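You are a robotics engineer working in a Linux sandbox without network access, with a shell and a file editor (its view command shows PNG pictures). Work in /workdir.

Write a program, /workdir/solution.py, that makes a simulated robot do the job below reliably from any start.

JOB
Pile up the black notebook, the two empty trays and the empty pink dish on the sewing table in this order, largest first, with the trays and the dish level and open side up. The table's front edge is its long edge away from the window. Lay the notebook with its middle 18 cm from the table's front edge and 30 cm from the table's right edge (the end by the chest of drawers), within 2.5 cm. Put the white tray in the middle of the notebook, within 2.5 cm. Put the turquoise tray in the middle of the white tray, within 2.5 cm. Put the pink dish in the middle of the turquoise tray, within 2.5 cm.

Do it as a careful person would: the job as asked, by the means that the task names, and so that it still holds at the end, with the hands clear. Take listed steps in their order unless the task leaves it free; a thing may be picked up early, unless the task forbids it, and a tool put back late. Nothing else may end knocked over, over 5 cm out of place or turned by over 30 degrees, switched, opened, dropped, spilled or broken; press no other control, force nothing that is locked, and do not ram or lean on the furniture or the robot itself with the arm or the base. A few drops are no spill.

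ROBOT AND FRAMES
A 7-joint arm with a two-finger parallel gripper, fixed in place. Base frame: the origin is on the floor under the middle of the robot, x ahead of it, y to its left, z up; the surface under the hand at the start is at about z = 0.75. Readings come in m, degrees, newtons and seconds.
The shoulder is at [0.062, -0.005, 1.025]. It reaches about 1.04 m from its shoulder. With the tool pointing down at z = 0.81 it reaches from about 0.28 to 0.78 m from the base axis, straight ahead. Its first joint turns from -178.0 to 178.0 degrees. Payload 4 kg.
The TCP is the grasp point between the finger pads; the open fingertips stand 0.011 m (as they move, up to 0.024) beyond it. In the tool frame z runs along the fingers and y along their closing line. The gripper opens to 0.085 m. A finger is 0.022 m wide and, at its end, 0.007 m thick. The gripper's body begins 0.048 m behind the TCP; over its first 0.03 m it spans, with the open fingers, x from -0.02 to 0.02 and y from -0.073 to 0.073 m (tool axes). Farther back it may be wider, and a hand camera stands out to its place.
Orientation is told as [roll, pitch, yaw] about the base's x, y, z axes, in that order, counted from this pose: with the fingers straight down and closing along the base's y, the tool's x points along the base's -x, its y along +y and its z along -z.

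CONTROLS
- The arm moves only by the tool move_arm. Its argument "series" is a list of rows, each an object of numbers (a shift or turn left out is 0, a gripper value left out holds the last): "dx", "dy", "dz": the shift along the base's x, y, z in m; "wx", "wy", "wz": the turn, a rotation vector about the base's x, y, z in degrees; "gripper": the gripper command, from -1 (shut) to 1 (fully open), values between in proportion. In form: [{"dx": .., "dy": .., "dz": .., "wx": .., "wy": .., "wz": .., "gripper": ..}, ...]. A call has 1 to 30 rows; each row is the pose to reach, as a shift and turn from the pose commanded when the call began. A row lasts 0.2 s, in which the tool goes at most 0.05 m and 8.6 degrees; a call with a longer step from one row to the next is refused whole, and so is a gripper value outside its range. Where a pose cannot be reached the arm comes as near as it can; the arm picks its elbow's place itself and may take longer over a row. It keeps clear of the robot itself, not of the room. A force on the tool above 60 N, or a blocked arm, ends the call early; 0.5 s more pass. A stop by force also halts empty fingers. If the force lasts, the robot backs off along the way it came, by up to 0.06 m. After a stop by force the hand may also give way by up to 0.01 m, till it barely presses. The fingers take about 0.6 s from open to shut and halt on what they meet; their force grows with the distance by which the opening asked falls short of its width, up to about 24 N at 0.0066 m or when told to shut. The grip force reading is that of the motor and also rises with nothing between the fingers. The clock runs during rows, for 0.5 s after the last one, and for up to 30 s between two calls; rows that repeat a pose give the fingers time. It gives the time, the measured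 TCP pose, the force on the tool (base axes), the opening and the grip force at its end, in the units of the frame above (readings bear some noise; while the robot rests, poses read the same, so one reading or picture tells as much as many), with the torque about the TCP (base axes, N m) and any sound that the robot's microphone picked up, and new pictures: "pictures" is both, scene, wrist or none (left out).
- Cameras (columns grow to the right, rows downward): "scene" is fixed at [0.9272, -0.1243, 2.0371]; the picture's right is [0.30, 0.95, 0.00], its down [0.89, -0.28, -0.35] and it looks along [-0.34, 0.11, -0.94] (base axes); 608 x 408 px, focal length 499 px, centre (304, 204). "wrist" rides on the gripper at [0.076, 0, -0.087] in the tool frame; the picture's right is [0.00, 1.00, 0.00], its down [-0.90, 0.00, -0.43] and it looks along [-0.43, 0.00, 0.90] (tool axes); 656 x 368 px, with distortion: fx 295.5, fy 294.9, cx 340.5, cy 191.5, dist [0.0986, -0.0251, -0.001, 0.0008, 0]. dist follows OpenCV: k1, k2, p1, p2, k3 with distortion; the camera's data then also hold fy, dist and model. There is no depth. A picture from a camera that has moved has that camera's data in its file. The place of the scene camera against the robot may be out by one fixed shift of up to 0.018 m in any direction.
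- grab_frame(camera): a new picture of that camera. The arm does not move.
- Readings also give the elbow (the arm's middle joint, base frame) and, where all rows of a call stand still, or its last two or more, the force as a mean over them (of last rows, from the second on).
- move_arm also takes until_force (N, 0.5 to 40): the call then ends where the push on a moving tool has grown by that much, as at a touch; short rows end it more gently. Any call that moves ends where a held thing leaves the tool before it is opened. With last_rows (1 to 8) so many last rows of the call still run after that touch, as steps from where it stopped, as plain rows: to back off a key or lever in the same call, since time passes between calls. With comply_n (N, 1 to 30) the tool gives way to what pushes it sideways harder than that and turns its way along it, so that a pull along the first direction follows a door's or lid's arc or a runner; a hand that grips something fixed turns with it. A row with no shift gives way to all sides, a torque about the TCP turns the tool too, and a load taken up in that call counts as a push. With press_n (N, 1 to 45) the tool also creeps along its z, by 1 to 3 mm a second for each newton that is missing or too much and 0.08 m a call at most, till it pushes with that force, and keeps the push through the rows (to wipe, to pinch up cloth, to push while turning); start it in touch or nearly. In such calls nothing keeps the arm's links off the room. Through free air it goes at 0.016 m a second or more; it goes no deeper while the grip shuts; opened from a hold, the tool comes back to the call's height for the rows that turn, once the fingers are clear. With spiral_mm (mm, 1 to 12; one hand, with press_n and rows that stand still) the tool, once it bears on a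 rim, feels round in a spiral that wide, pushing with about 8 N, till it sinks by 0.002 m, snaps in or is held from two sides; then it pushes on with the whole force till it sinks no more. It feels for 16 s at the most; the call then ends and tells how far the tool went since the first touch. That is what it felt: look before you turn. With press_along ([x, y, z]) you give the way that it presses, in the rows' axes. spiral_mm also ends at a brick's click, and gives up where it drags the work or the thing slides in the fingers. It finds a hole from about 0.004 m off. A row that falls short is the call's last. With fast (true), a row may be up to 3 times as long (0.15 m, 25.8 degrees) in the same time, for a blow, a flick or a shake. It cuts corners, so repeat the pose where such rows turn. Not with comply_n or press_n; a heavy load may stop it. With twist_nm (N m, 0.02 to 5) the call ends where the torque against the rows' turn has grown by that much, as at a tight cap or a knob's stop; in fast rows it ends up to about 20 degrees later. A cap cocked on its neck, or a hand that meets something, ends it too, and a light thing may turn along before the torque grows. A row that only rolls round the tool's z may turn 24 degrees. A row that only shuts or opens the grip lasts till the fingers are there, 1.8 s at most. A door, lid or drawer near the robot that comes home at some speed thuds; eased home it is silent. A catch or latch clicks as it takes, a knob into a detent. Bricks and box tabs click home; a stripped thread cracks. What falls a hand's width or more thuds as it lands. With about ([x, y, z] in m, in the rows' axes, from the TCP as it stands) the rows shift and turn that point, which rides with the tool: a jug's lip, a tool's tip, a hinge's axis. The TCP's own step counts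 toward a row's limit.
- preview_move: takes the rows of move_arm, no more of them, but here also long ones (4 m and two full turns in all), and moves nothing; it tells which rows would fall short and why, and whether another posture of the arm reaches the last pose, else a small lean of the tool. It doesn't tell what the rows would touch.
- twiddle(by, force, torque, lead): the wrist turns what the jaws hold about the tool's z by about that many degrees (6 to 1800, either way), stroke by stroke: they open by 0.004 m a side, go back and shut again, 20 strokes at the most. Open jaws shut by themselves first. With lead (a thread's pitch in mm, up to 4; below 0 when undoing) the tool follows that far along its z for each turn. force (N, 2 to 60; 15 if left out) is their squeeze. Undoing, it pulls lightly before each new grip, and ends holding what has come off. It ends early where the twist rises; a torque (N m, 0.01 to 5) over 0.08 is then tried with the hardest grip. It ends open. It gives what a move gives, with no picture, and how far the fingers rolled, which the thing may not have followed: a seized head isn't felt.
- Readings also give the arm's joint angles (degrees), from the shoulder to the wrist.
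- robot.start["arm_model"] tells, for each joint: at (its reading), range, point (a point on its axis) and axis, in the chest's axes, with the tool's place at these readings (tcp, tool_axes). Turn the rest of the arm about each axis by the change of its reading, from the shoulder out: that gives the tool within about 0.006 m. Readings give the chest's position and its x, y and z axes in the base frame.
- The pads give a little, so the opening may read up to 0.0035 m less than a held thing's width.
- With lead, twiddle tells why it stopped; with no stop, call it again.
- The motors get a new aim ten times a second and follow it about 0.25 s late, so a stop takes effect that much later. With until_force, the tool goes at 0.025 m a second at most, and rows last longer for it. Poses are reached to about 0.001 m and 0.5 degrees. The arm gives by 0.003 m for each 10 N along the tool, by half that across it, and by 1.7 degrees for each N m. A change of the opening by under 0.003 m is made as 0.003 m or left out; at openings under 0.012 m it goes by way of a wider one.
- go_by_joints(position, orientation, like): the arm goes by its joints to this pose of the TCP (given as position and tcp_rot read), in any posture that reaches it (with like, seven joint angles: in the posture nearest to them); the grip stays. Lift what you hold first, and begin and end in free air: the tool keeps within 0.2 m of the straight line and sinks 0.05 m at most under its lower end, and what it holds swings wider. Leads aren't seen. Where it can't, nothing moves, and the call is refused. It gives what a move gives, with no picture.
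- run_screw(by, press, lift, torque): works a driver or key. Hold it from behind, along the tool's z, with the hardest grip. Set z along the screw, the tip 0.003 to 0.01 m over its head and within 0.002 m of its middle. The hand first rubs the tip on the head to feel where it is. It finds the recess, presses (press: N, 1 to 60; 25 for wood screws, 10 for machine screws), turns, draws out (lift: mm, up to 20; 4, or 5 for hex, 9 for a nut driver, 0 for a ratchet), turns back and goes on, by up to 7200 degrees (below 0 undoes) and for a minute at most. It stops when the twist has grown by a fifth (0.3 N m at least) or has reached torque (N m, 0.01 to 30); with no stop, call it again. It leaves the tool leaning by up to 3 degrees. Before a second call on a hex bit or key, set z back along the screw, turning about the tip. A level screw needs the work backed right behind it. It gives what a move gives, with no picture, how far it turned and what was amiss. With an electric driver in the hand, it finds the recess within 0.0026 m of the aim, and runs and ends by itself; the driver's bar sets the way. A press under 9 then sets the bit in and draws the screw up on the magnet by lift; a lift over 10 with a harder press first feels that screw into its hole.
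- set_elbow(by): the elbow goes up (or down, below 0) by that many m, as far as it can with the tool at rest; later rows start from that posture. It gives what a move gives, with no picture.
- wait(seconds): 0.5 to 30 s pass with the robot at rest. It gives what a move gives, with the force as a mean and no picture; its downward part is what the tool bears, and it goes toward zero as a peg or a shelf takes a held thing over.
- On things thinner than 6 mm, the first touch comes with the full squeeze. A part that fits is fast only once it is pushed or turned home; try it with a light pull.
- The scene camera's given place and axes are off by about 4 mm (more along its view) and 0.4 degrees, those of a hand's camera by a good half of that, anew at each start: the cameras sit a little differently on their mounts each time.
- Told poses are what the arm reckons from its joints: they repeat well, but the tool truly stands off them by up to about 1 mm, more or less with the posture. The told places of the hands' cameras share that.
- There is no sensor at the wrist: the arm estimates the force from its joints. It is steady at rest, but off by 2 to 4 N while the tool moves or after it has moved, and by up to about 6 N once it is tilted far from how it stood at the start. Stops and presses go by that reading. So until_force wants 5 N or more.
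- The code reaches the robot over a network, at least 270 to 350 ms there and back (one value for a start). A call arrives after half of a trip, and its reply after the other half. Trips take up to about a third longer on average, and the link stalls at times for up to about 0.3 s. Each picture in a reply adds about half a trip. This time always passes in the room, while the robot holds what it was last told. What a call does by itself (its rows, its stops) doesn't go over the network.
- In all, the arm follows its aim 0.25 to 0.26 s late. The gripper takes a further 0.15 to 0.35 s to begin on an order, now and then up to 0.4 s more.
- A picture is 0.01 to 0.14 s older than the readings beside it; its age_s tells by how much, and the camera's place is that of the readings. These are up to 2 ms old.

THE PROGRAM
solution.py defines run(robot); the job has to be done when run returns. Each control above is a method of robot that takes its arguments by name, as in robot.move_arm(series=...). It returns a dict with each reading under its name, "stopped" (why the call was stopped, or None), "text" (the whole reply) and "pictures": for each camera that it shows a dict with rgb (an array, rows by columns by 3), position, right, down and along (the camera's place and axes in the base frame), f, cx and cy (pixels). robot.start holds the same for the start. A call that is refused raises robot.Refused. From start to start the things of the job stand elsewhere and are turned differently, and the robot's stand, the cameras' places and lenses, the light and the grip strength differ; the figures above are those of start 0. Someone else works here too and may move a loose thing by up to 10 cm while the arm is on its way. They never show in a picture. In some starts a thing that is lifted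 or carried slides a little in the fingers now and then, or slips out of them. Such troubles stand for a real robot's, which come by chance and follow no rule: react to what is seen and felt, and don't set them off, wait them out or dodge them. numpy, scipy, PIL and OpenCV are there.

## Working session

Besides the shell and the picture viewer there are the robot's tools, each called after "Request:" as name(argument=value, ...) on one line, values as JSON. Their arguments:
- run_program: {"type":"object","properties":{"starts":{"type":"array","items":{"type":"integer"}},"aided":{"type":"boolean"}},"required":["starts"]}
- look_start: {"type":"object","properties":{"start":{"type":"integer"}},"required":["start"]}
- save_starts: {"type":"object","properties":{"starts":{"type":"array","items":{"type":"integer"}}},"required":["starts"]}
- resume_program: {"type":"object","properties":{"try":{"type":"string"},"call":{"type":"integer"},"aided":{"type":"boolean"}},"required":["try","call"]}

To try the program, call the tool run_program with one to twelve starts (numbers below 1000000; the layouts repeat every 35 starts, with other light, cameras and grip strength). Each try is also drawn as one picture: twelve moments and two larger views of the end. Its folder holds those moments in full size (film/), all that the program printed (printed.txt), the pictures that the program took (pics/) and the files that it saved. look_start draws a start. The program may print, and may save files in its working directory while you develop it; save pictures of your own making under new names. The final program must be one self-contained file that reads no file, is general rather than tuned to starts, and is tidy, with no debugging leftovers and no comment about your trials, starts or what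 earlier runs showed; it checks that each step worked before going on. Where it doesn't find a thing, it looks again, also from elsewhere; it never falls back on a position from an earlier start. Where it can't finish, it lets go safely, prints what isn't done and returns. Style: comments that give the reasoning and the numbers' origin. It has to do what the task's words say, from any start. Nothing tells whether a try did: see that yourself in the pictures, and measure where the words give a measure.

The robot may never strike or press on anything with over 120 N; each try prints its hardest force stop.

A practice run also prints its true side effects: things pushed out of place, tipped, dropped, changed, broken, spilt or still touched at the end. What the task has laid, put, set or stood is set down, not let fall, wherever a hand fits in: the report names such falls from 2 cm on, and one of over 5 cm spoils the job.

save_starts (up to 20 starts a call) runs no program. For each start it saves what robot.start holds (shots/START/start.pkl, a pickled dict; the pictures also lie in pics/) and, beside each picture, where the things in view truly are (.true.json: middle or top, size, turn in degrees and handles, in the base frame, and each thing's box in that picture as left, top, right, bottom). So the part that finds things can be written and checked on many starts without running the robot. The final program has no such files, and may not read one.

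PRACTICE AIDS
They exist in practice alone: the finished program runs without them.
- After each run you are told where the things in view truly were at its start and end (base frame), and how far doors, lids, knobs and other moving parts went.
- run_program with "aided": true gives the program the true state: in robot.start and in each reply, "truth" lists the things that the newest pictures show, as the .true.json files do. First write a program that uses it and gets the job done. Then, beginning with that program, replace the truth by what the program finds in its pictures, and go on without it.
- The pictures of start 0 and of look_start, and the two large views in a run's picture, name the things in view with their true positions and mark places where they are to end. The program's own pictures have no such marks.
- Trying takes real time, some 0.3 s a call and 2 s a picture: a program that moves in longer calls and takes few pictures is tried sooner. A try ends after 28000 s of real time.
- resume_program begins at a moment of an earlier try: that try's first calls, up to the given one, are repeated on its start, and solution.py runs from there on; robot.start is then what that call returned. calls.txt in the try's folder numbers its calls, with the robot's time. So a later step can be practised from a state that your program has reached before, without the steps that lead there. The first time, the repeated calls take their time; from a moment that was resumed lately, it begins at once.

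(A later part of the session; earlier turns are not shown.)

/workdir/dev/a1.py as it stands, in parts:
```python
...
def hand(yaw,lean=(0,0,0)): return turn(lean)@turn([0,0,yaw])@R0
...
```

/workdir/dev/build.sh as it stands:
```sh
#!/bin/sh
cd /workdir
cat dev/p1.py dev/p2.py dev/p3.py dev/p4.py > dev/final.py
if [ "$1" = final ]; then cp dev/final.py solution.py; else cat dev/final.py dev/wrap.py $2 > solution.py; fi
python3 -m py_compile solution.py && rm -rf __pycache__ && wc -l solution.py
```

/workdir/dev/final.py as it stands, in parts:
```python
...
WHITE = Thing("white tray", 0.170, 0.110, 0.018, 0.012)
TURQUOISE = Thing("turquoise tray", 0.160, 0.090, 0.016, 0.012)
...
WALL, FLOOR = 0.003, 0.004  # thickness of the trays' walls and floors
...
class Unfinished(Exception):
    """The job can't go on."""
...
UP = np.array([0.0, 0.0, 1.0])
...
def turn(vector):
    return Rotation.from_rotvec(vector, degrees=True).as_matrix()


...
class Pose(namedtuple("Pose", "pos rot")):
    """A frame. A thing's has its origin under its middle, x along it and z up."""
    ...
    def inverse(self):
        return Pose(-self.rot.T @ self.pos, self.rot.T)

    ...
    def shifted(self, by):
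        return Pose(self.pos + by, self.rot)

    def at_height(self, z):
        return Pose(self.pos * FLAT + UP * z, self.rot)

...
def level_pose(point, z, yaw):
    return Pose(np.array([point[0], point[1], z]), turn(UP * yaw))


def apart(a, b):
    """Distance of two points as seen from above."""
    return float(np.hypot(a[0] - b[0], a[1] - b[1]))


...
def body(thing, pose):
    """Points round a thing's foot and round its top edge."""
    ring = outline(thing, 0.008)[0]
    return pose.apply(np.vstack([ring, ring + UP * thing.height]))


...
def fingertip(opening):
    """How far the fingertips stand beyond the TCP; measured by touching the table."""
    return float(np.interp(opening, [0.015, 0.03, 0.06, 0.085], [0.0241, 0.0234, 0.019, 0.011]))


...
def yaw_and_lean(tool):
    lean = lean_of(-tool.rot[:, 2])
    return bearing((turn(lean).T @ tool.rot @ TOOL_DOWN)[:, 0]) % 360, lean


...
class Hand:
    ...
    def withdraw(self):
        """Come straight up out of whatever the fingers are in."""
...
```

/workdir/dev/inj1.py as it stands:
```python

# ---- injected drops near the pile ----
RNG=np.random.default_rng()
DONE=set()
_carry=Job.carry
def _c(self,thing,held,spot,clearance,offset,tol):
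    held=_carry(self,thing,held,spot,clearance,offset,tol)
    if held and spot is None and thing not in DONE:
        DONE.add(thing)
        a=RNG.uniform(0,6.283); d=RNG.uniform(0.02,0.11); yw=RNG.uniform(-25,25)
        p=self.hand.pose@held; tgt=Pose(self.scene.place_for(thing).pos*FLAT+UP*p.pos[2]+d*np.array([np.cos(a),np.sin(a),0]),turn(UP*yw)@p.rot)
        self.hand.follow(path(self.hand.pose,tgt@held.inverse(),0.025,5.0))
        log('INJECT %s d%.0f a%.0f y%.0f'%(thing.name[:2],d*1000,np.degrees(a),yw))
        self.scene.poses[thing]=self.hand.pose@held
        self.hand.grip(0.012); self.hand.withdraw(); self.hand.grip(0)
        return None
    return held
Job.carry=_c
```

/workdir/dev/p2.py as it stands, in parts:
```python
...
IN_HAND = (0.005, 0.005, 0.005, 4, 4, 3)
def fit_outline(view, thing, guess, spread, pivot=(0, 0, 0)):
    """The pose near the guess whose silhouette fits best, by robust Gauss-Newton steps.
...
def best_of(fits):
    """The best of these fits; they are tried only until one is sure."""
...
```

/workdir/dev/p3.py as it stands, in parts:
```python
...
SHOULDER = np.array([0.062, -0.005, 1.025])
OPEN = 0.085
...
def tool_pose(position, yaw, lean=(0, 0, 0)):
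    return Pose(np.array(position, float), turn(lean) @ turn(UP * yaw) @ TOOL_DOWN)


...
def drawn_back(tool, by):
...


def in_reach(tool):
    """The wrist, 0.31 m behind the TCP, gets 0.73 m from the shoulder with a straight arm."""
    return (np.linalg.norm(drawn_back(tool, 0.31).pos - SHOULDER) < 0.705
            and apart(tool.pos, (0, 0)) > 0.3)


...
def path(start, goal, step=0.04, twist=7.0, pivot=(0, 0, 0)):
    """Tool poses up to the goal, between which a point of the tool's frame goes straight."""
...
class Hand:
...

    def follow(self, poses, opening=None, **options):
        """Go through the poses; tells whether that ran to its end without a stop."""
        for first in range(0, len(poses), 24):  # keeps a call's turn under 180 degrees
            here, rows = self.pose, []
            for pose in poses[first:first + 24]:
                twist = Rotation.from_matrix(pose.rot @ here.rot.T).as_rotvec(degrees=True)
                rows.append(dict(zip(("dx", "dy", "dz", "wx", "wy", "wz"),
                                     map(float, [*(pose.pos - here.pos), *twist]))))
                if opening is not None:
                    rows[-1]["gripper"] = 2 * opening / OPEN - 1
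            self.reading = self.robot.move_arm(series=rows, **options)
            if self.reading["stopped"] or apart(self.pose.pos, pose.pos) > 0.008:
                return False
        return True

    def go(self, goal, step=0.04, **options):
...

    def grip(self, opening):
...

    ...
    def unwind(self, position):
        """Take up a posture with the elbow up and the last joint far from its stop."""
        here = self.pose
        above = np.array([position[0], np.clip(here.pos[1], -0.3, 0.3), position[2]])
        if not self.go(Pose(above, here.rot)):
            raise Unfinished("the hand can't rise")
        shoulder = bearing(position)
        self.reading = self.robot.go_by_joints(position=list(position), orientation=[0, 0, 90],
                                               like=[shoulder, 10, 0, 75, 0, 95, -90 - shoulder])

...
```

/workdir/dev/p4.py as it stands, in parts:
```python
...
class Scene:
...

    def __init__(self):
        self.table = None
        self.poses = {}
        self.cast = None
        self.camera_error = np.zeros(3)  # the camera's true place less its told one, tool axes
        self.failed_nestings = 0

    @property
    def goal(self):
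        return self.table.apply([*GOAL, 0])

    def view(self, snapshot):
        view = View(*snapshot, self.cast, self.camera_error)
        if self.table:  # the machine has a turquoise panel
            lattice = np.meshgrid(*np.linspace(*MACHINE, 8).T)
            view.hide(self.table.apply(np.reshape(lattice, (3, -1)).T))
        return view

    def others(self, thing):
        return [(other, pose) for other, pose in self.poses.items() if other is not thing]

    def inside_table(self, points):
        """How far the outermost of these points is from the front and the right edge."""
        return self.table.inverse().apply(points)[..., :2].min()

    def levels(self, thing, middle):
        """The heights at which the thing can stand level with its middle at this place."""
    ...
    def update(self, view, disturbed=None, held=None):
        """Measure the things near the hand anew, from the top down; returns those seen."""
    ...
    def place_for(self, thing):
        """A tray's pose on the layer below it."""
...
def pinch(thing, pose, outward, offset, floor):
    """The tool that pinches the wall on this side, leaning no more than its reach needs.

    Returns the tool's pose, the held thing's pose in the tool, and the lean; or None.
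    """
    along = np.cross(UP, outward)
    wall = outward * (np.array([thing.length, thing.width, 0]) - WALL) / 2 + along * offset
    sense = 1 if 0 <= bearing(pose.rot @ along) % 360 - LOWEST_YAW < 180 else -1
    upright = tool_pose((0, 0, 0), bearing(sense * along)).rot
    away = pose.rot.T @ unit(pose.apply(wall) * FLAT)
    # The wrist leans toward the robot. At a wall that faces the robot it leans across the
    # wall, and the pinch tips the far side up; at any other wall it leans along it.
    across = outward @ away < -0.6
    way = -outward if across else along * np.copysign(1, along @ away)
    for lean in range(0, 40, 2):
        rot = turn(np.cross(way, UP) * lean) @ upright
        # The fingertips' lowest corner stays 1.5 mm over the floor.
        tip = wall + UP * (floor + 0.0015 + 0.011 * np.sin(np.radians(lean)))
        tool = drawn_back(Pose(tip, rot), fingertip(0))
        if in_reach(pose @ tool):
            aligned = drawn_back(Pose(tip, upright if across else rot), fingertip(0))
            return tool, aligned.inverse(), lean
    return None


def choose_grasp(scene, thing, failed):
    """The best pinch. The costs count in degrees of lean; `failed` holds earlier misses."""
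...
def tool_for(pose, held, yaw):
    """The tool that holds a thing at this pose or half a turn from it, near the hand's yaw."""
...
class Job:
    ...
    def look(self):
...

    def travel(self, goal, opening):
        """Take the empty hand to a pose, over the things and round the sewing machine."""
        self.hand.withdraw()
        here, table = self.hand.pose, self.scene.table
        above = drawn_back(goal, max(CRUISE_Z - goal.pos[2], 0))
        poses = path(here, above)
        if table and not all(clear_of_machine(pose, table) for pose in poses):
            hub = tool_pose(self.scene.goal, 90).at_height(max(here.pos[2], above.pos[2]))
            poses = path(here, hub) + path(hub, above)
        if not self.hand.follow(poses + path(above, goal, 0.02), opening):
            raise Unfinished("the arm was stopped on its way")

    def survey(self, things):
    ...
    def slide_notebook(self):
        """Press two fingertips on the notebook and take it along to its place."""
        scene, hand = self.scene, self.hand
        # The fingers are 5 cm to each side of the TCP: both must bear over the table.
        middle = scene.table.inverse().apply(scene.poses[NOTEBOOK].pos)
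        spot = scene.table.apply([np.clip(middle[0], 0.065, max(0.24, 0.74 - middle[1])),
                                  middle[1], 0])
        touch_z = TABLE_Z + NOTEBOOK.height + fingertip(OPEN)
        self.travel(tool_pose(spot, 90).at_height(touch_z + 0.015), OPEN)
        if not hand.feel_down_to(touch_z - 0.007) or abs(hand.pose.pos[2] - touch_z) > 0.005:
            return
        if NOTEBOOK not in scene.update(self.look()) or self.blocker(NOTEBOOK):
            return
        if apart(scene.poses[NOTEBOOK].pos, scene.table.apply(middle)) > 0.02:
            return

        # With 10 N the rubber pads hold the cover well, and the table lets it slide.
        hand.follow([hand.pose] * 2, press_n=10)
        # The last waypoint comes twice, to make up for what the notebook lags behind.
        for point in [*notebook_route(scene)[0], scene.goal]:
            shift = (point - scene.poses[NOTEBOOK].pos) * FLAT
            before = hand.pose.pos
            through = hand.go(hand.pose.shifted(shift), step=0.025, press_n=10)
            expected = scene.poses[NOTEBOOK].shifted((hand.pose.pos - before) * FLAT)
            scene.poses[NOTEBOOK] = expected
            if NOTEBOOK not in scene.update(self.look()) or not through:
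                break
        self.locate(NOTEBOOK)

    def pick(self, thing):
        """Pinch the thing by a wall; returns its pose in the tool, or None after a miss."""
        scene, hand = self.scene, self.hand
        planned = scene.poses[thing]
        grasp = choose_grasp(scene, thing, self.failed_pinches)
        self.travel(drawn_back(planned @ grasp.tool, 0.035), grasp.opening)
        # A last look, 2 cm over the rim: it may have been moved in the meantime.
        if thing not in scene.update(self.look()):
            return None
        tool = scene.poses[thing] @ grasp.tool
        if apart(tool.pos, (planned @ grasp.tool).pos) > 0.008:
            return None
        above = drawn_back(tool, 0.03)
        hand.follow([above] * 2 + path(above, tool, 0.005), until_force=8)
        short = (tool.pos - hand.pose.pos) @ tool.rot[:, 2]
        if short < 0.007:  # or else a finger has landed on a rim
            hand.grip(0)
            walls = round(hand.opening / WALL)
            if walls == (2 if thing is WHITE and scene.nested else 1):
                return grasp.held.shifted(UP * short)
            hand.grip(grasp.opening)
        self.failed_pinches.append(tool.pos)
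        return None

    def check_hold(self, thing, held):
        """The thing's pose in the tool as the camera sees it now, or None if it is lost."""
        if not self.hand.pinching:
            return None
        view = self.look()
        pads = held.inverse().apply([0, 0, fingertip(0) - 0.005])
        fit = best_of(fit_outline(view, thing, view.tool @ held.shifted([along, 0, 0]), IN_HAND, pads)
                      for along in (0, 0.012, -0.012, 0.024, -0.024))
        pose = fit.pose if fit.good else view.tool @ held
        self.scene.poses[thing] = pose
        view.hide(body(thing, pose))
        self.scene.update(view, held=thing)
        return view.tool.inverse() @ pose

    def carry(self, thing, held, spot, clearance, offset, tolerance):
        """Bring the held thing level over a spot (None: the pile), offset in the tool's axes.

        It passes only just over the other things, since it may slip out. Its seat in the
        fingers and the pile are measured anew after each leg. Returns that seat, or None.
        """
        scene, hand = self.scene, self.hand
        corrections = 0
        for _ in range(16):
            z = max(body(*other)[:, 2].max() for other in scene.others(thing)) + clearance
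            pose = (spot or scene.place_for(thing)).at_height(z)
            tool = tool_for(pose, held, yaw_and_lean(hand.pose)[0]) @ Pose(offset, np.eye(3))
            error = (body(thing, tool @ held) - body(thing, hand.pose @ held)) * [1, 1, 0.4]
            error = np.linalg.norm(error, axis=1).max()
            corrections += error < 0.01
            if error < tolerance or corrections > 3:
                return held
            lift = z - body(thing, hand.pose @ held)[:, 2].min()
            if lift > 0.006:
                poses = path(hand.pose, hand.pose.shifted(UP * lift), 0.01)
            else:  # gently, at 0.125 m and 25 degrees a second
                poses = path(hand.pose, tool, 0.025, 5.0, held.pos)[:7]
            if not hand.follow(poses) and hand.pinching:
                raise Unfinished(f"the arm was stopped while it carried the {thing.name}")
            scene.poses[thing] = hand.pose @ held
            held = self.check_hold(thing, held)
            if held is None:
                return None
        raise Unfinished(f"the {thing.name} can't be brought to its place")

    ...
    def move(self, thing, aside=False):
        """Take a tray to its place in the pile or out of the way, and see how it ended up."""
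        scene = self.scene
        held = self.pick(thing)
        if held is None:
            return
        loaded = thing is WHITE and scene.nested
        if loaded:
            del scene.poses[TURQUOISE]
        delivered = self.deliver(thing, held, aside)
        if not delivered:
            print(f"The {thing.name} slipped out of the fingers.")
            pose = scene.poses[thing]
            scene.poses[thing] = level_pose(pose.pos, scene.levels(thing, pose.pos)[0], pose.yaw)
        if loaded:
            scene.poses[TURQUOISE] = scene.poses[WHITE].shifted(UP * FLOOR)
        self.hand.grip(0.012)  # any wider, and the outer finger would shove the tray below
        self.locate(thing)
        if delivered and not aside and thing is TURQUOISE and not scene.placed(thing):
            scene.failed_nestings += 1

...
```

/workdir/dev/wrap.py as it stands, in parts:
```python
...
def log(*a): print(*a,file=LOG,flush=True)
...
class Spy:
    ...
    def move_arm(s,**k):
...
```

```bash
cd /workdir && python3 - <<'E'
def rep(a,b):
    global s
    assert s.count(a)==1,(s.count(a),a)
    s=s.replace(a,b)
s=open('dev/p3.py').read()
rep('''    """The wrist, 0.31 m behind the TCP, gets 0.73 m from the shoulder with a straight arm."""
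    return (np.linalg.norm(drawn_back(tool, 0.31).pos - SHOULDER) < 0.705
            and apart(tool.pos, (0, 0)) > 0.3)
''','''    """The wrist, 0.31 m behind the TCP, gets 0.235 to 0.73 m from the shoulder."""
    return 0.25 < np.linalg.norm(drawn_back(tool, 0.31).pos - SHOULDER) < 0.705
''')
rep('''        """Go through the poses; tells whether that ran to its end without a stop."""
        for first in range(0, len(poses), 24):  # keeps a call's turn under 180 degrees
            here, rows = self.pose, []
            for pose in poses[first:first + 24]:
                twist = Rotation.from_matrix(pose.rot @ here.rot.T).as_rotvec(degrees=True)
                rows.append(dict(zip(("dx", "dy", "dz", "wx", "wy", "wz"),
                                     map(float, [*(pose.pos - here.pos), *twist]))))
                if opening is not None:
                    rows[-1]["gripper"] = 2 * opening / OPEN - 1
            self.reading = self.robot.move_arm(series=rows, **options)
            if self.reading["stopped"] or apart(self.pose.pos, pose.pos) > 0.008:
                return False
        return True
''','''        """Go through the poses; tells whether the hand got to the last without a stop."""
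        for first in range(0, len(poses), 24):  # keeps a call's turn under 180 degrees
            rows = [self.row_to(pose) for pose in poses[first:first + 24]]
            if opening is not None:
                rows[0]["gripper"] = 2 * opening / OPEN - 1
            self.reading = self.robot.move_arm(series=rows, **options)
            rest = np.abs(list(self.row_to(poses[first + len(rows) - 1]).values()))
            if self.stopped or rest[:2].max() > 0.008 or rest[3:].max() > 3:
                return False
        return True
''')
rep('''    def follow(self, poses''','''    @property
    def stopped(self):
        return bool(self.reading["stopped"])

    def row_to(self, pose):
        here = self.pose
        twist = Rotation.from_matrix(pose.rot @ here.rot.T).as_rotvec(degrees=True)
        return dict(zip(("dx", "dy", "dz", "wx", "wy", "wz"),
                        map(float, [*(pose.pos - here.pos), *twist])))

    def follow(self, poses''')
rep('''        if not self.go(Pose(above, here.rot)):
            raise Unfinished("the hand can't rise")''','''        self.go(Pose(above, here.rot))
        if self.stopped:
            raise Unfinished("the hand can't rise")''')
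open('dev/p3.py','w').write(s)
s=open('dev/p4.py').read()
rep('''    # The wrist leans toward the robot. At a wall that faces the robot it leans across the
    # wall, and the pinch tips the far side up; at any other wall it leans along it.
    across = outward @ away < -0.6
    way = -outward if across else along * np.copysign(1, along @ away)
    for lean in range(0, 40, 2):
        rot = turn(np.cross(way, UP) * lean) @ upright
        # The fingertips' lowest corner stays 1.5 mm over the floor.
        tip = wall + UP * (floor + 0.0015 + 0.011 * np.sin(np.radians(lean)))
        tool = drawn_back(Pose(tip, rot), fingertip(0))
        if in_reach(pose @ tool):
            aligned = drawn_back(Pose(tip, upright if across else rot), fingertip(0))
            return tool, aligned.inverse(), lean
    return None
''','''    for lean in sorted(range(-24, 40, 2), key=abs):  # above 0, the wrist leans to the robot
        # Leaning across the near wall, the pinch tips the far side up. At any other wall
        # that would force the tray into the table, so there the tool leans along the wall.
        across = lean > 0 and outward @ away < -0.6
        way = -outward if across else along * np.copysign(1, along @ away)
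        rot = turn(np.cross(way, UP) * lean) @ upright
        # The fingertips' lowest corner stays 1.5 mm over the floor.
        tip = wall + UP * (floor + 0.0015 + 0.011 * np.sin(np.radians(abs(lean))))
        tool = drawn_back(Pose(tip, rot), fingertip(0))
        if in_reach(pose @ tool):
            aligned = drawn_back(Pose(tip, upright if across else rot), fingertip(0))
            return tool, aligned.inverse(), abs(lean)
    return None
''')
rep('''        """Take the empty hand to a pose, over the things and round the sewing machine."""''',
'''        """Take the empty hand over the things and round the machine; True if it got there."""''')
rep('''        if not self.hand.follow(poses + path(above, goal, 0.02), opening):
            raise Unfinished("the arm was stopped on its way")
''','''        arrived = self.hand.follow(poses + path(above, goal, 0.02), opening)
        if self.hand.stopped:
            raise Unfinished("the arm was stopped on its way")
        return arrived
''')
rep('''        self.travel(tool_pose(spot, 90).at_height(touch_z + 0.015), OPEN)
''','''        if not self.travel(tool_pose(spot, 90).at_height(touch_z + 0.015), OPEN):
            return
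''')
rep('''        planned = scene.poses[thing]
        grasp = choose_grasp(scene, thing, self.failed_pinches)
        self.travel(drawn_back(planned @ grasp.tool, 0.035), grasp.opening)
        # A last look, 2 cm over the rim: it may have been moved in the meantime.
        if thing not in scene.update(self.look()):
            return None
        tool = scene.poses[thing] @ grasp.tool
        if apart(tool.pos, (planned @ grasp.tool).pos) > 0.008:
            return None
        above = drawn_back(tool, 0.03)
        hand.follow([above] * 2 + path(above, tool, 0.005), until_force=8)
        short = (tool.pos - hand.pose.pos) @ tool.rot[:, 2]
        if short < 0.007:  # or else a finger has landed on a rim
            hand.grip(0)
            walls = round(hand.opening / WALL)
            if walls == (2 if thing is WHITE and scene.nested else 1):
                return grasp.held.shifted(UP * short)
            hand.grip(grasp.opening)
        self.failed_pinches.append(tool.pos)
        return None
''','''        grasp = choose_grasp(scene, thing, self.failed_pinches)
        planned = scene.poses[thing] @ grasp.tool
        # A last look, 2 cm over the rim: it may have been moved in the meantime.
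        if (self.travel(drawn_back(planned, 0.035), grasp.opening)
                and thing in scene.update(self.look())):
            tool = scene.poses[thing] @ grasp.tool
            if apart(tool.pos, planned.pos) > 0.008:
                return None
            above = drawn_back(tool, 0.03)
            hand.follow(path(hand.pose, above) + [above] + path(above, tool, 0.005), until_force=8)
            short = (tool.pos - hand.pose.pos) @ tool.rot[:, 2]
            if short < 0.007:  # or else a finger has landed on a rim
                hand.grip(0)
                walls = round(hand.opening / WALL)
                if walls == (2 if thing is WHITE and scene.nested else 1):
                    return grasp.held.shifted(UP * short)
                hand.grip(grasp.opening)
        self.failed_pinches.append(planned.pos)
        return None
''')
rep('''        fit = best_of(fit_outline(view, thing, view.tool @ held.shifted([along, 0, 0]), IN_HAND, pads)
                      for along in (0, 0.012, -0.012, 0.024, -0.024))
''','''        fit = fit_outline(view, thing, view.tool @ held, IN_HAND, pads)
        if not fit.sure:
            # It may have slid along the wall. Such a guess must explain more of the outline,
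            # since it could match well just by putting the far end out of the picture.
            for along in (0.012, -0.012, 0.024, -0.024):
                guess = view.tool @ held.shifted([along, 0, 0])
                other = fit_outline(view, thing, guess, IN_HAND, pads)
                if other.seen * other.match > fit.seen * fit.match + 0.04:
                    fit = other
''')
rep('''            if not hand.follow(poses) and hand.pinching:
''','''            hand.follow(poses)
            if hand.stopped and hand.pinching:
''')
open('dev/p4.py','w').write(s)
s=open('dev/inj1.py').read()
s=s.replace("d=RNG.uniform(0.02,0.11)","d=RNG.uniform(*((0.015,0.04) if thing is TURQUOISE and RNG.random()<0.4 else (0.06,0.125)))").replace("yw=RNG.uniform(-25,25)","yw=RNG.uniform(-25,25)*RNG.integers(2)")
open('dev/inj1.py','w').write(s)
E
dev/build.sh dev dev/inj1.py
```

```text
1257 solution.py
```

Request:
run_program(starts=[5,9,10,11], aided=true)

```text
start 5: the program ran to its end; ended at 228 s after 150 calls; force stops 0; side effects: none; picture: runs/014_start5/film.png
truly, at the start (base frame, m): notebook middle [0.405, 0.169, 0.756], turned -90.0 degrees; front of the sewing table top [0.405, 0.55, 0.75], turned -90.0 degrees; clip tray middle [0.684, 0.049, 0.759], turned -90.0 degrees; bobbin tray middle [0.711, -0.229, 0.758], turned -90.0 degrees; clip tray top [0.684, 0.049, 0.753], turned -90.0 degrees; button dish middle [0.509, -0.207, 0.762], turned -90.0 degrees; tailor's chalk middle [0.581, 0.13, 0.753], turned -90.0 degrees; handwheel middle [0.75, 0.207, 0.984], turned to 0.0 degrees (shut 0.0, open 360.0); stitch dial middle [0.683, 0.289, 0.984], turned to 0.0 degrees (shut 0.0, open 120.0); bobbin winder switch middle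 [0.731, 0.269, 1.047], slid to 0.0 (shut 0.0, open 0.007); stitch length dial middle [0.665, 0.289, 0.9], turned to 60.0 degrees (shut 0.0, open 120.0)
truly, at the end (base frame, m): notebook middle [0.463, -0.007, 0.756], turned -90.0 degrees; front of the sewing table top [0.405, 0.55, 0.75], turned -90.0 degrees; clip tray middle [0.463, -0.014, 0.772], turned 0.0 degrees; bobbin tray middle [0.463, -0.009, 0.775], turned 0.0 degrees; clip tray top [0.463, -0.014, 0.766], turned 0.0 degrees; button dish middle [0.466, -0.013, 0.795], turned 180.0 degrees; tailor's chalk middle [0.581, 0.13, 0.753], turned -90.0 degrees; handwheel middle [0.75, 0.207, 0.984], turned to 0.0 degrees (shut 0.0, open 360.0); stitch length dial middle [0.665, 0.289, 0.9], turned to 60.0 degrees (shut 0.0, open 120.0); power switch middle [0.7, 0.216, 0.796], turned to 24.0 degrees (shut 0.0, open 24.0); stitch dial middle [0.683, 0.289, 0.984], turned to 0.0 degrees (shut 0.0, open 120.0); bobbin winder switch middle [0.731, 0.269, 1.047], slid to 0.0 (shut 0.0, open 0.007); bobbin winder spindle middle [0.742, 0.268, 1.05], turned to 0.0 degrees (shut 0.0, open 360.0)
truly, parts that move: handwheel turns from 0 (shut) to 360 (open) degrees: 0 at the start, 0 to 0 on the way, 0 at the end; stitch dial turns from 0 (shut) to 120 (open) degrees: 0 at the start, 0 to 0 on the way, 0 at the end; bobbin winder switch slides from 0 (shut) to 7 (open) mm: 0 at the start, 0 to 0 on the way, 0 at the end; stitch length dial turns from 0 (shut) to 120 (open) degrees: 60 at the start, 60 to 60 on the way, 60 at the end; bobbin winder spindle turns from 0 (shut) to 360 (open) degrees: 0 at the start, 0 to 0 on the way, 0 at the end; speed slider slides from 0 (shut) to 42 (open) mm: 0 at the start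, 0 to 0 on the way, 0 at the end; power switch turns from 0 (shut) to 24 (open) degrees: 24 at the start, 24 to 24 on the way, 24 at the end; accessory drawer slides from 0 (shut) to 56 (open) mm: 0 at the start, 0 to 0 on the way, 0 at the end
The white tray slipped out of the fingers.
The turquoise tray slipped out of the fingers.
The pink dish slipped out of the fingers.
The pile is done.

start 9: the program ran to its end; ended at 235 s after 148 calls; force stops 0; side effects: none; picture: runs/014_start9/film.png
truly, at the start (base frame, m): notebook middle [0.365, 0.154, 0.756], turned -90.0 degrees; front of the sewing table top [0.355, 0.5, 0.75], turned -90.0 degrees; clip tray middle [0.782, -0.168, 0.759], turned -90.0 degrees; bobbin tray middle [0.582, -0.198, 0.758], turned -90.0 degrees; clip tray top [0.782, -0.168, 0.753], turned -90.0 degrees; button dish middle [0.429, -0.239, 0.762], turned -90.0 degrees; handwheel middle [0.7, 0.157, 0.984], turned to 0.0 degrees (shut 0.0, open 360.0); stitch dial middle [0.633, 0.239, 0.984], turned to 0.0 degrees (shut 0.0, open 120.0); tailor's chalk middle [0.531, 0.08, 0.753], turned -90.0 degrees; stitch length dial middle [0.615, 0.239, 0.9], turned to 60.0 degrees (shut 0.0, open 120.0); bobbin winder switch middle [0.681, 0.219, 1.047], slid to 0.0 (shut 0.0, open 0.007); bobbin winder spindle middle [0.692, 0.218, 1.05], turned to 0.0 degrees (shut 0.0, open 360.0); power switch middle [0.65, 0.166, 0.796], turned to 24.0 degrees (shut 0.0, open 24.0); spool of thread middle [0.718, 0.288, 1.066], turned -90.0 degrees; sewing machine middle [0.657, 0.387, 0.92], turned -90.0 degrees; speed slider middle [0.653, 0.406, 1.004], slid to 0.0 (shut 0.0, open 0.042)
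truly, at the end (base frame, m): notebook middle [0.418, -0.059, 0.756], turned -90.0 degrees; front of the sewing table top [0.355, 0.5, 0.75], turned -90.0 degrees; clip tray middle [0.419, -0.055, 0.772], turned 0.0 degrees; bobbin tray middle [0.419, -0.061, 0.775], turned 0.0 degrees; clip tray top [0.419, -0.055, 0.766], turned 0.0 degrees; button dish middle [0.419, -0.06, 0.795], turned -180.0 degrees; tailor's chalk middle [0.531, 0.08, 0.753], turned -90.0 degrees; handwheel middle [0.7, 0.157, 0.984], turned to 0.0 degrees (shut 0.0, open 360.0); stitch length dial middle [0.615, 0.239, 0.9], turned to 60.0 degrees (shut 0.0, open 120.0); power switch middle [0.65, 0.166, 0.796], turned to 24.0 degrees (shut 0.0, open 24.0); stitch dial middle [0.633, 0.239, 0.984], turned to 0.0 degrees (shut 0.0, open 120.0); bobbin winder switch middle [0.681, 0.219, 1.047], slid to 0.0 (shut 0.0, open 0.007); bobbin winder spindle middle [0.692, 0.218, 1.05], turned to 0.0 degrees (shut 0.0, open 360.0)
truly, parts that move: handwheel turns from 0 (shut) to 360 (open) degrees: 0 at the start, 0 to 0 on the way, 0 at the end; stitch dial turns from 0 (shut) to 120 (open) degrees: 0 at the start, 0 to 0 on the way, 0 at the end; stitch length dial turns from 0 (shut) to 120 (open) degrees: 60 at the start, 60 to 60 on the way, 60 at the end; bobbin winder switch slides from 0 (shut) to 7 (open) mm: 0 at the start, 0 to 0 on the way, 0 at the end; bobbin winder spindle turns from 0 (shut) to 360 (open) degrees: 0 at the start, 0 to 0 on the way, 0 at the end; power switch turns from 0 (shut) to 24 (open) degrees: 24 at the start, 24 to 24 on the way, 24 at the end; speed slider slides from 0 (shut) to 42 (open) mm: 0 at the start, 0 to 0 on the way, 0 at the end; accessory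 drawer slides from 0 (shut) to 56 (open) mm: 0 at the start, 0 to 0 on the way, 0 at the end
The white tray slipped out of the fingers.
The turquoise tray slipped out of the fingers.
The pink dish slipped out of the fingers.
The pile is done.

start 10: the program ran to its end; ended at 245 s after 155 calls; force stops 0; side effects: none; picture: runs/014_start10/film.png
truly, at the start (base frame, m): notebook middle [0.492, 0.335, 0.756], turned -90.0 degrees; front of the sewing table top [0.405, 0.55, 0.75], turned -90.0 degrees; clip tray middle [0.796, -0.044, 0.759], turned -90.0 degrees; bobbin tray middle [0.665, -0.198, 0.758], turned -90.0 degrees; clip tray top [0.796, -0.044, 0.753], turned -90.0 degrees; button dish middle [0.486, -0.259, 0.762], turned -90.0 degrees
truly, at the end (base frame, m): notebook middle [0.463, -0.006, 0.756], turned -90.0 degrees; front of the sewing table top [0.405, 0.55, 0.75], turned -90.0 degrees; clip tray middle [0.468, 0.002, 0.772], turned 1.0 degrees; bobbin tray middle [0.468, -0.005, 0.775], turned 1.0 degrees; clip tray top [0.468, 0.002, 0.766], turned 1.0 degrees; button dish middle [0.469, 0.0, 0.795], turned -179.0 degrees; tailor's chalk middle [0.581, 0.13, 0.753], turned -90.0 degrees; handwheel middle [0.75, 0.207, 0.984], turned to 0.0 degrees (shut 0.0, open 360.0); stitch length dial middle [0.665, 0.289, 0.9], turned to 60.0 degrees (shut 0.0, open 120.0); power switch middle [0.7, 0.216, 0.796], turned to 24.0 degrees (shut 0.0, open 24.0); stitch dial middle [0.683, 0.289, 0.984], turned to 0.0 degrees (shut 0.0, open 120.0); bobbin winder switch middle [0.731, 0.269, 1.047], slid to 0.0 (shut 0.0, open 0.007); bobbin winder spindle middle [0.742, 0.268, 1.05], turned to 0.0 degrees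 (shut 0.0, open 360.0)
truly, parts that move: stitch dial turns from 0 (shut) to 120 (open) degrees: 0 at the start, 0 to 0 on the way, 0 at the end; bobbin winder switch slides from 0 (shut) to 7 (open) mm: 0 at the start, 0 to 0 on the way, 0 at the end; bobbin winder spindle turns from 0 (shut) to 360 (open) degrees: 0 at the start, 0 to 0 on the way, 0 at the end; stitch length dial turns from 0 (shut) to 120 (open) degrees: 60 at the start, 60 to 60 on the way, 60 at the end; handwheel turns from 0 (shut) to 360 (open) degrees: 0 at the start, 0 to 0 on the way, 0 at the end; power switch turns from 0 (shut) to 24 (open) degrees: 24 at the start, 24 to 24 on the way, 24 at the end; accessory drawer slides from 0 (shut) to 56 (open) mm: 0 at the start, 0 to 0 on the way, 0 at the end
The white tray slipped out of the fingers.
The turquoise tray slipped out of the fingers.
The pink dish slipped out of the fingers.
The pile is done.

start 11: the program ran to its end; ended at 308 s after 188 calls; force stops 0; side effects: none; picture: runs/014_start11/film.png
truly, at the start (base frame, m): notebook middle [0.447, 0.294, 0.756], turned -90.0 degrees; front of the sewing table top [0.405, 0.55, 0.75], turned -90.0 degrees; clip tray middle [0.67, 0.022, 0.759], turned -90.0 degrees; bobbin tray middle [0.657, -0.214, 0.758], turned -90.0 degrees; clip tray top [0.67, 0.022, 0.753], turned -90.0 degrees; button dish middle [0.484, -0.229, 0.762], turned -90.0 degrees; tailor's chalk middle [0.581, 0.13, 0.753], turned -90.0 degrees; handwheel middle [0.75, 0.207, 0.984], turned to 0.0 degrees (shut 0.0, open 360.0); power switch middle [0.7, 0.216, 0.796], turned to 24.0 degrees (shut 0.0, open 24.0)
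truly, at the end (base frame, m): notebook middle [0.461, -0.006, 0.756], turned -90.0 degrees; front of the sewing table top [0.405, 0.55, 0.75], turned -90.0 degrees; clip tray middle [0.46, -0.013, 0.772], turned 0.0 degrees; bobbin tray middle [0.46, -0.008, 0.775], turned 0.0 degrees; clip tray top [0.46, -0.013, 0.766], turned 0.0 degrees; button dish middle [0.462, -0.007, 0.795], turned 0.0 degrees; tailor's chalk middle [0.581, 0.13, 0.753], turned -90.0 degrees; handwheel middle [0.75, 0.207, 0.984], turned to 0.0 degrees (shut 0.0, open 360.0); stitch length dial middle [0.665, 0.289, 0.9], turned to 60.0 degrees (shut 0.0, open 120.0); power switch middle [0.7, 0.216, 0.796], turned to 24.0 degrees (shut 0.0, open 24.0); stitch dial middle [0.683, 0.289, 0.984], turned to 0.0 degrees (shut 0.0, open 120.0); bobbin winder switch middle [0.731, 0.269, 1.047], slid to 0.0 (shut 0.0, open 0.007); bobbin winder spindle middle [0.742, 0.268, 1.05], turned to 0.0 degrees (shut 0.0, open 360.0)
truly, parts that move: handwheel turns from 0 (shut) to 360 (open) degrees: 0 at the start, 0 to 0 on the way, 0 at the end; power switch turns from 0 (shut) to 24 (open) degrees: 24 at the start, 24 to 24 on the way, 24 at the end; stitch dial turns from 0 (shut) to 120 (open) degrees: 0 at the start, 0 to 0 on the way, 0 at the end; bobbin winder switch slides from 0 (shut) to 7 (open) mm: 0 at the start, 0 to 0 on the way, 0 at the end; bobbin winder spindle turns from 0 (shut) to 360 (open) degrees: 0 at the start, 0 to 0 on the way, 0 at the end; stitch length dial turns from 0 (shut) to 120 (open) degrees: 60 at the start, 60 to 60 on the way, 60 at the end; accessory drawer slides from 0 (shut) to 56 (open) mm: 0 at the start, 0 to 0 on the way, 0 at the end
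The white tray slipped out of the fingers.
The turquoise tray slipped out of the fingers.
The turquoise tray slipped out of the fingers.
The pink dish slipped out of the fingers.
The pink dish slipped out of the fingers.
The pile is done.
```

```bash
cd /workdir && python3 dev/dg.py 014; grep -h "INJECT" -A8 runs/014_*/log.txt | grep -E "INJECT|\*" | cut -c1-120
```

```text
014_start10 N Sl Lno Lwh Pwh Dwh INJECT wh d121 a282 y-0 Lwh [clip 128] W Ltu Ptu Dtu INJECT tu d79 a201 y21 Ltu [bobb 62] T Lpi Ppi Dpi INJECT pi d124 a194 y-0 Lpi [butt 127] P | [2.1 -1.3 0.7] 
     17  *notebook none s0.00 m0.00
     102  *no [460.7 -6.9 750.0] y-0.9 t0.0 ERR[-2.3 -0.9 0.5] y-0.9 t0 s0.28 m0.78
     126  *no [461.2 -16.2 750.0] y0.2 t0.0 ERR[-1.8 -10.2 0.5] y0.2 t0 s0.33 m0.88
     137  *tu [473.4 -2.1 763.4] y-177.8 t7.0 ERR[9.3 3.5 -3.7] y2.2 t0 s0.90 m0.92
     137  *no [460.8 -8.8 750.0] y0.2 t0.0 ERR[-2.2 -2.8 0.5] y0.2 t0 s0.60 m0.58
     137  *pi [345.1 -34.6 756.3] y-90.0 t3.4 ERR[-0.5 1.0 -11.7] y0.0 t22 s0.76 m0.84
     139  *tu [474.7 -1.5 759.6] y-178.0 t5.6 ERR[10.4 4.2 -7.4] y2.0 t0 s1.00 m0.98
     139   grasp [20.8 48.5 30.0] yaw 90 [3.0 -17.6 0.0] 0.03 room 2.7
014_start11 N Lwh Pwh Dwh INJECT wh d95 a90 y-10 Lwh [clip 106] Lno W Ltu Ptu Dtu LOST Ltu [bobb 74] Ltu Ptu Dtu INJECT tu d87 a47 y18 Ltu [bobb 127] T Lpi Ppi Dpi INJECT pi d76 a254 y-24 Lpi [butt 109] Lpi Ppi Dpi LOST Lpi P | [0.9 -1.1 3.1] 
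     50  *no [455.5 -31.6 750.0] y172.7 t0.0 ERR[-5.5 -25.6 0.5] y-7.3 t0 s0.45 m0.72
     50  no [455.5 -31.6 750.0] y172.7 t0.0 ERR[-5.5 -25.6 0.5] y-7.3 t0 s0.45 m0.72
     83  no [463.0 -12.4 750.0] y177.7 t0.0 ERR[2.0 -6.4 0.5] y-2.3 t0 s0.60 m0.91
     85  no [463.3 -14.8 750.0] y179.6 t0.0 ERR[2.3 -8.8 0.5] y-0.4 t0 s0.60 m0.80
     87  no [463.2 -13.2 750.0] y177.6 t0.0 ERR[2.2 -7.2 0.5] y-2.4 t0 s0.60 m0.93
     136  no [462.4 -16.4 750.0] y179.4 t0.0 ERR[1.4 -10.4 0.5] y-0.6 t0 s0.28 m0.94
     149  *wh [460.6 -13.8 763.0] y-179.7 t0.0 ERR[0.6 -0.8 0.0] y0.3 t0 s0.57 m0.56
     149  wh [460.6 -13.8 763.0] y-179.7 t0.0 ERR[0.6 -0.8 0.0] y0.3 t0 s0.57 m0.58
014_start5 N Lwh Pwh Dwh INJECT wh d81 a3 y0 Lwh [clip 98] W Ltu Ptu Dtu INJECT tu d31 a259 y-0 Ltu [bobb 35] T Lpi Ppi Dpi INJECT pi d84 a47 y22 Lpi [butt 81] P | [0.3 -0.3 3.4] 
     113  no [463.9 -18.5 750.0] y-0.0 t0.0 ERR[0.9 -11.5 0.5] y-0.0 t0 s0.25 m0.89
     117  no [463.9 -18.6 750.0] y0.0 t0.0 ERR[0.9 -11.6 0.5] y0.0 t0 s0.27 m0.92
     138  HELD pi [515.9 69.8 814.8] y-66.3 t13.5 ERR[-2.2 -0.4 -0.5] y3.7 t16 in tool [0.7 -46.8 28.6] [0.8 -1.7 0.0]
014_start9 N Lwh Pwh Dwh INJECT wh d69 a48 y-0 Lwh [clip 83] W Ltu Ptu Dtu INJECT tu d20 a235 y-0 Ltu [bobb 20] T Lpi Ppi Dpi INJECT pi d88 a58 y-21 Lpi [butt 82] P | [-0.5 2.9 3.9] 
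     128  *tu [418.6 -60.4 767.0] y179.9 t0.0 ERR[-0.4 -0.4 0.0] y-0.1 t0 s0.58 m0.59
     128  tu [418.6 -60.3 767.0] y179.9 t0.0 ERR[-0.4 -0.3 0.0] y-0.1 t0 s0.58 m0.59
     128  *wh [418.8 -55.3 763.0] y180.0 t0.0 ERR[-0.2 -0.3 0.0] y-0.0 t0 s0.60 m0.60
     128  wh [418.8 -55.3 763.0] y180.0 t0.0 ERR[-0.2 -0.3 0.0] y-0.0 t0 s0.60 m0.60
     128  *pi [465.8 26.5 771.6] y-111.6 t13.5 ERR[-1.5 -0.7 -1.8] y-2.6 t16 s0.63 m1.00
INJECT wh d121 a282 y-0
     *no [461.4 -9.9 750.0] y0.5 t0.0 ERR[-1.6 -3.9 0.5] y0.5 t0 s0.84 m0.68
     *wh [485.4 -125.2 756.6] y-179.8 t7.5 ERR[-1.6 0.7 -0.5] y0.2 t8 s0.66 m1.00
INJECT tu d79 a201 y21
     *tu [387.4 -35.6 781.0] y-159.5 t0.0 ERR[-1.6 -0.6 0.0] y0.5 t0 s1.00 m1.00
INJECT pi d124 a194 y-0
     *tu [473.4 -2.1 763.4] y-177.8 t7.0 ERR[9.3 3.5 -3.7] y2.2 t0 s0.90 m0.92
     *wh [461.9 0.8 763.0] y-179.8 t0.0 ERR[-2.1 -0.2 0.0] y0.2 t0 s0.74 m0.70
     *no [460.8 -8.8 750.0] y0.2 t0.0 ERR[-2.2 -2.8 0.5] y0.2 t0 s0.60 m0.58
INJECT wh d95 a90 y-10
     *no [455.5 -31.6 750.0] y172.7 t0.0 ERR[-5.5 -25.6 0.5] y-7.3 t0 s0.45 m0.72
     *wh [460.2 93.6 759.0] y172.5 t7.4 ERR[1.3 0.7 -0.1] y-0.5 t9 s0.70 m1.00
INJECT tu d87 a47 y18
     *tu [516.2 90.3 767.1] y-4.8 t15.9 ERR[1.0 0.5 -0.2] y0.2 t18 s0.89 m1.00
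     *tu [516.0 90.2 767.4] y-4.8 t16.2 ERR[0.7 0.4 0.1] y0.2 t18 s1.00 m1.00
INJECT pi d76 a254 y-24
     *tu [461.1 -7.7 767.0] y-0.1 t0.0 ERR[1.1 1.3 0.0] y-0.1 t0 s0.93 m0.70
     *wh [460.6 -13.8 763.0] y-179.7 t0.0 ERR[0.6 -0.8 0.0] y0.3 t0 s0.57 m0.56
     *pi [439.7 -91.2 772.8] y-114.3 t14.0 ERR[1.8 -0.1 -1.6] y-2.3 t17 s0.65 m1.00
INJECT wh d81 a3 y0
     *wh [542.4 -7.4 763.0] y180.0 t0.0 ERR[0.4 -1.4 0.0] y-0.0 t0 s1.00 m0.99
     *wh [542.3 -7.0 763.0] y179.9 t0.0 ERR[0.3 -1.0 0.0] y-0.1 t0 s1.00 m0.99
INJECT tu d31 a259 y-0
     *tu [456.1 -41.6 781.0] y179.1 t0.0 ERR[0.1 -1.6 0.0] y0.1 t0 s1.00 m1.00
INJECT pi d84 a47 y22
     *tu [463.2 -9.1 767.0] y-179.9 t0.0 ERR[0.2 -1.1 0.0] y0.1 t0 s0.67 m0.72
     *wh [462.9 -14.6 763.0] y-179.7 t0.0 ERR[-0.1 -0.6 0.0] y0.3 t0 s0.62 m0.66
     *pi [518.0 70.3 770.3] y-68.9 t14.3 ERR[-0.1 -0.7 -3.1] y1.1 t16 s0.78 m0.97
INJECT wh d69 a48 y-0
     *wh [463.9 -9.3 763.0] y-180.0 t0.0 ERR[-1.1 0.7 0.0] y0.0 t0 s1.00 m1.00
     *wh [464.0 -9.4 763.0] y-179.9 t0.0 ERR[-1.0 0.6 0.0] y0.1 t0 s1.00 m0.99
INJECT tu d20 a235 y-0
     *tu [406.4 -77.3 781.0] y179.7 t0.0 ERR[-0.6 -0.3 0.0] y-0.3 t0 s1.00 m1.00
INJECT pi d88 a58 y-21
     *tu [418.6 -60.4 767.0] y179.9 t0.0 ERR[-0.4 -0.4 0.0] y-0.1 t0 s0.58 m0.59
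     *wh [418.8 -55.3 763.0] y180.0 t0.0 ERR[-0.2 -0.3 0.0] y-0.0 t0 s0.60 m0.60
     *no [417.5 -59.7 750.0] y-0.6 t0.0 ERR[-0.5 -0.7 0.5] y-0.6 t0 s0.56 m0.67
```

```bash
cd /workdir && python3 - <<'E'
def rep(a,b):
    global s
    assert s.count(a)==1,(s.count(a),a)
    s=s.replace(a,b)
s=open('dev/p4.py').read()
rep('''            pose = scene.poses[thing]
            scene.poses[thing] = level_pose(pose.pos, scene.levels(thing, pose.pos)[0], pose.yaw)
''','''            pose = scene.poses[thing]  # it has landed on the highest thing under it
            z = max(scene.levels(thing, point)[0] for point in body(thing, pose))
            scene.poses[thing] = level_pose(pose.pos, z, pose.yaw)
''')
open('dev/p4.py','w').write(s)
E
cat > dev/inj2.py <<'E'

RNG=np.random.default_rng()
CASES=[(0.005,0),(0,0.011),(-0.012,0),(0,-0.016),(0.02,0.002),(-0.004,0.003),(0.003,-0.009),(0.0,0.025)]
RNG.shuffle(CASES); CASES=CASES[:4]
_carry=Job.carry
def _c(self,thing,held,spot,clearance,offset,tol):
    held=_carry(self,thing,held,spot,clearance,offset,tol)
    if held and spot is None and thing is TURQUOISE and CASES:
        dx,dy=CASES.pop(); self.scene.failed_nestings=0
        p=self.hand.pose@held; tgt=(self.scene.place_for(thing)@level_pose((dx,dy),0,0)).at_height(p.pos[2])
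        self.hand.follow(path(self.hand.pose,tool_for(tgt,held,yaw_and_lean(self.hand.pose)[0]),0.025,5.0))
        log('INJECT %s %.0f %.0f'%(thing.name[:2],dx*1000,dy*1000))
        self.scene.poses[thing]=self.hand.pose@held
        self.hand.grip(0.012); self.hand.withdraw(); self.hand.grip(0)
        return None
    return held
Job.carry=_c
E
dev/build.sh dev dev/inj2.py
```

```text
1257 solution.py
```

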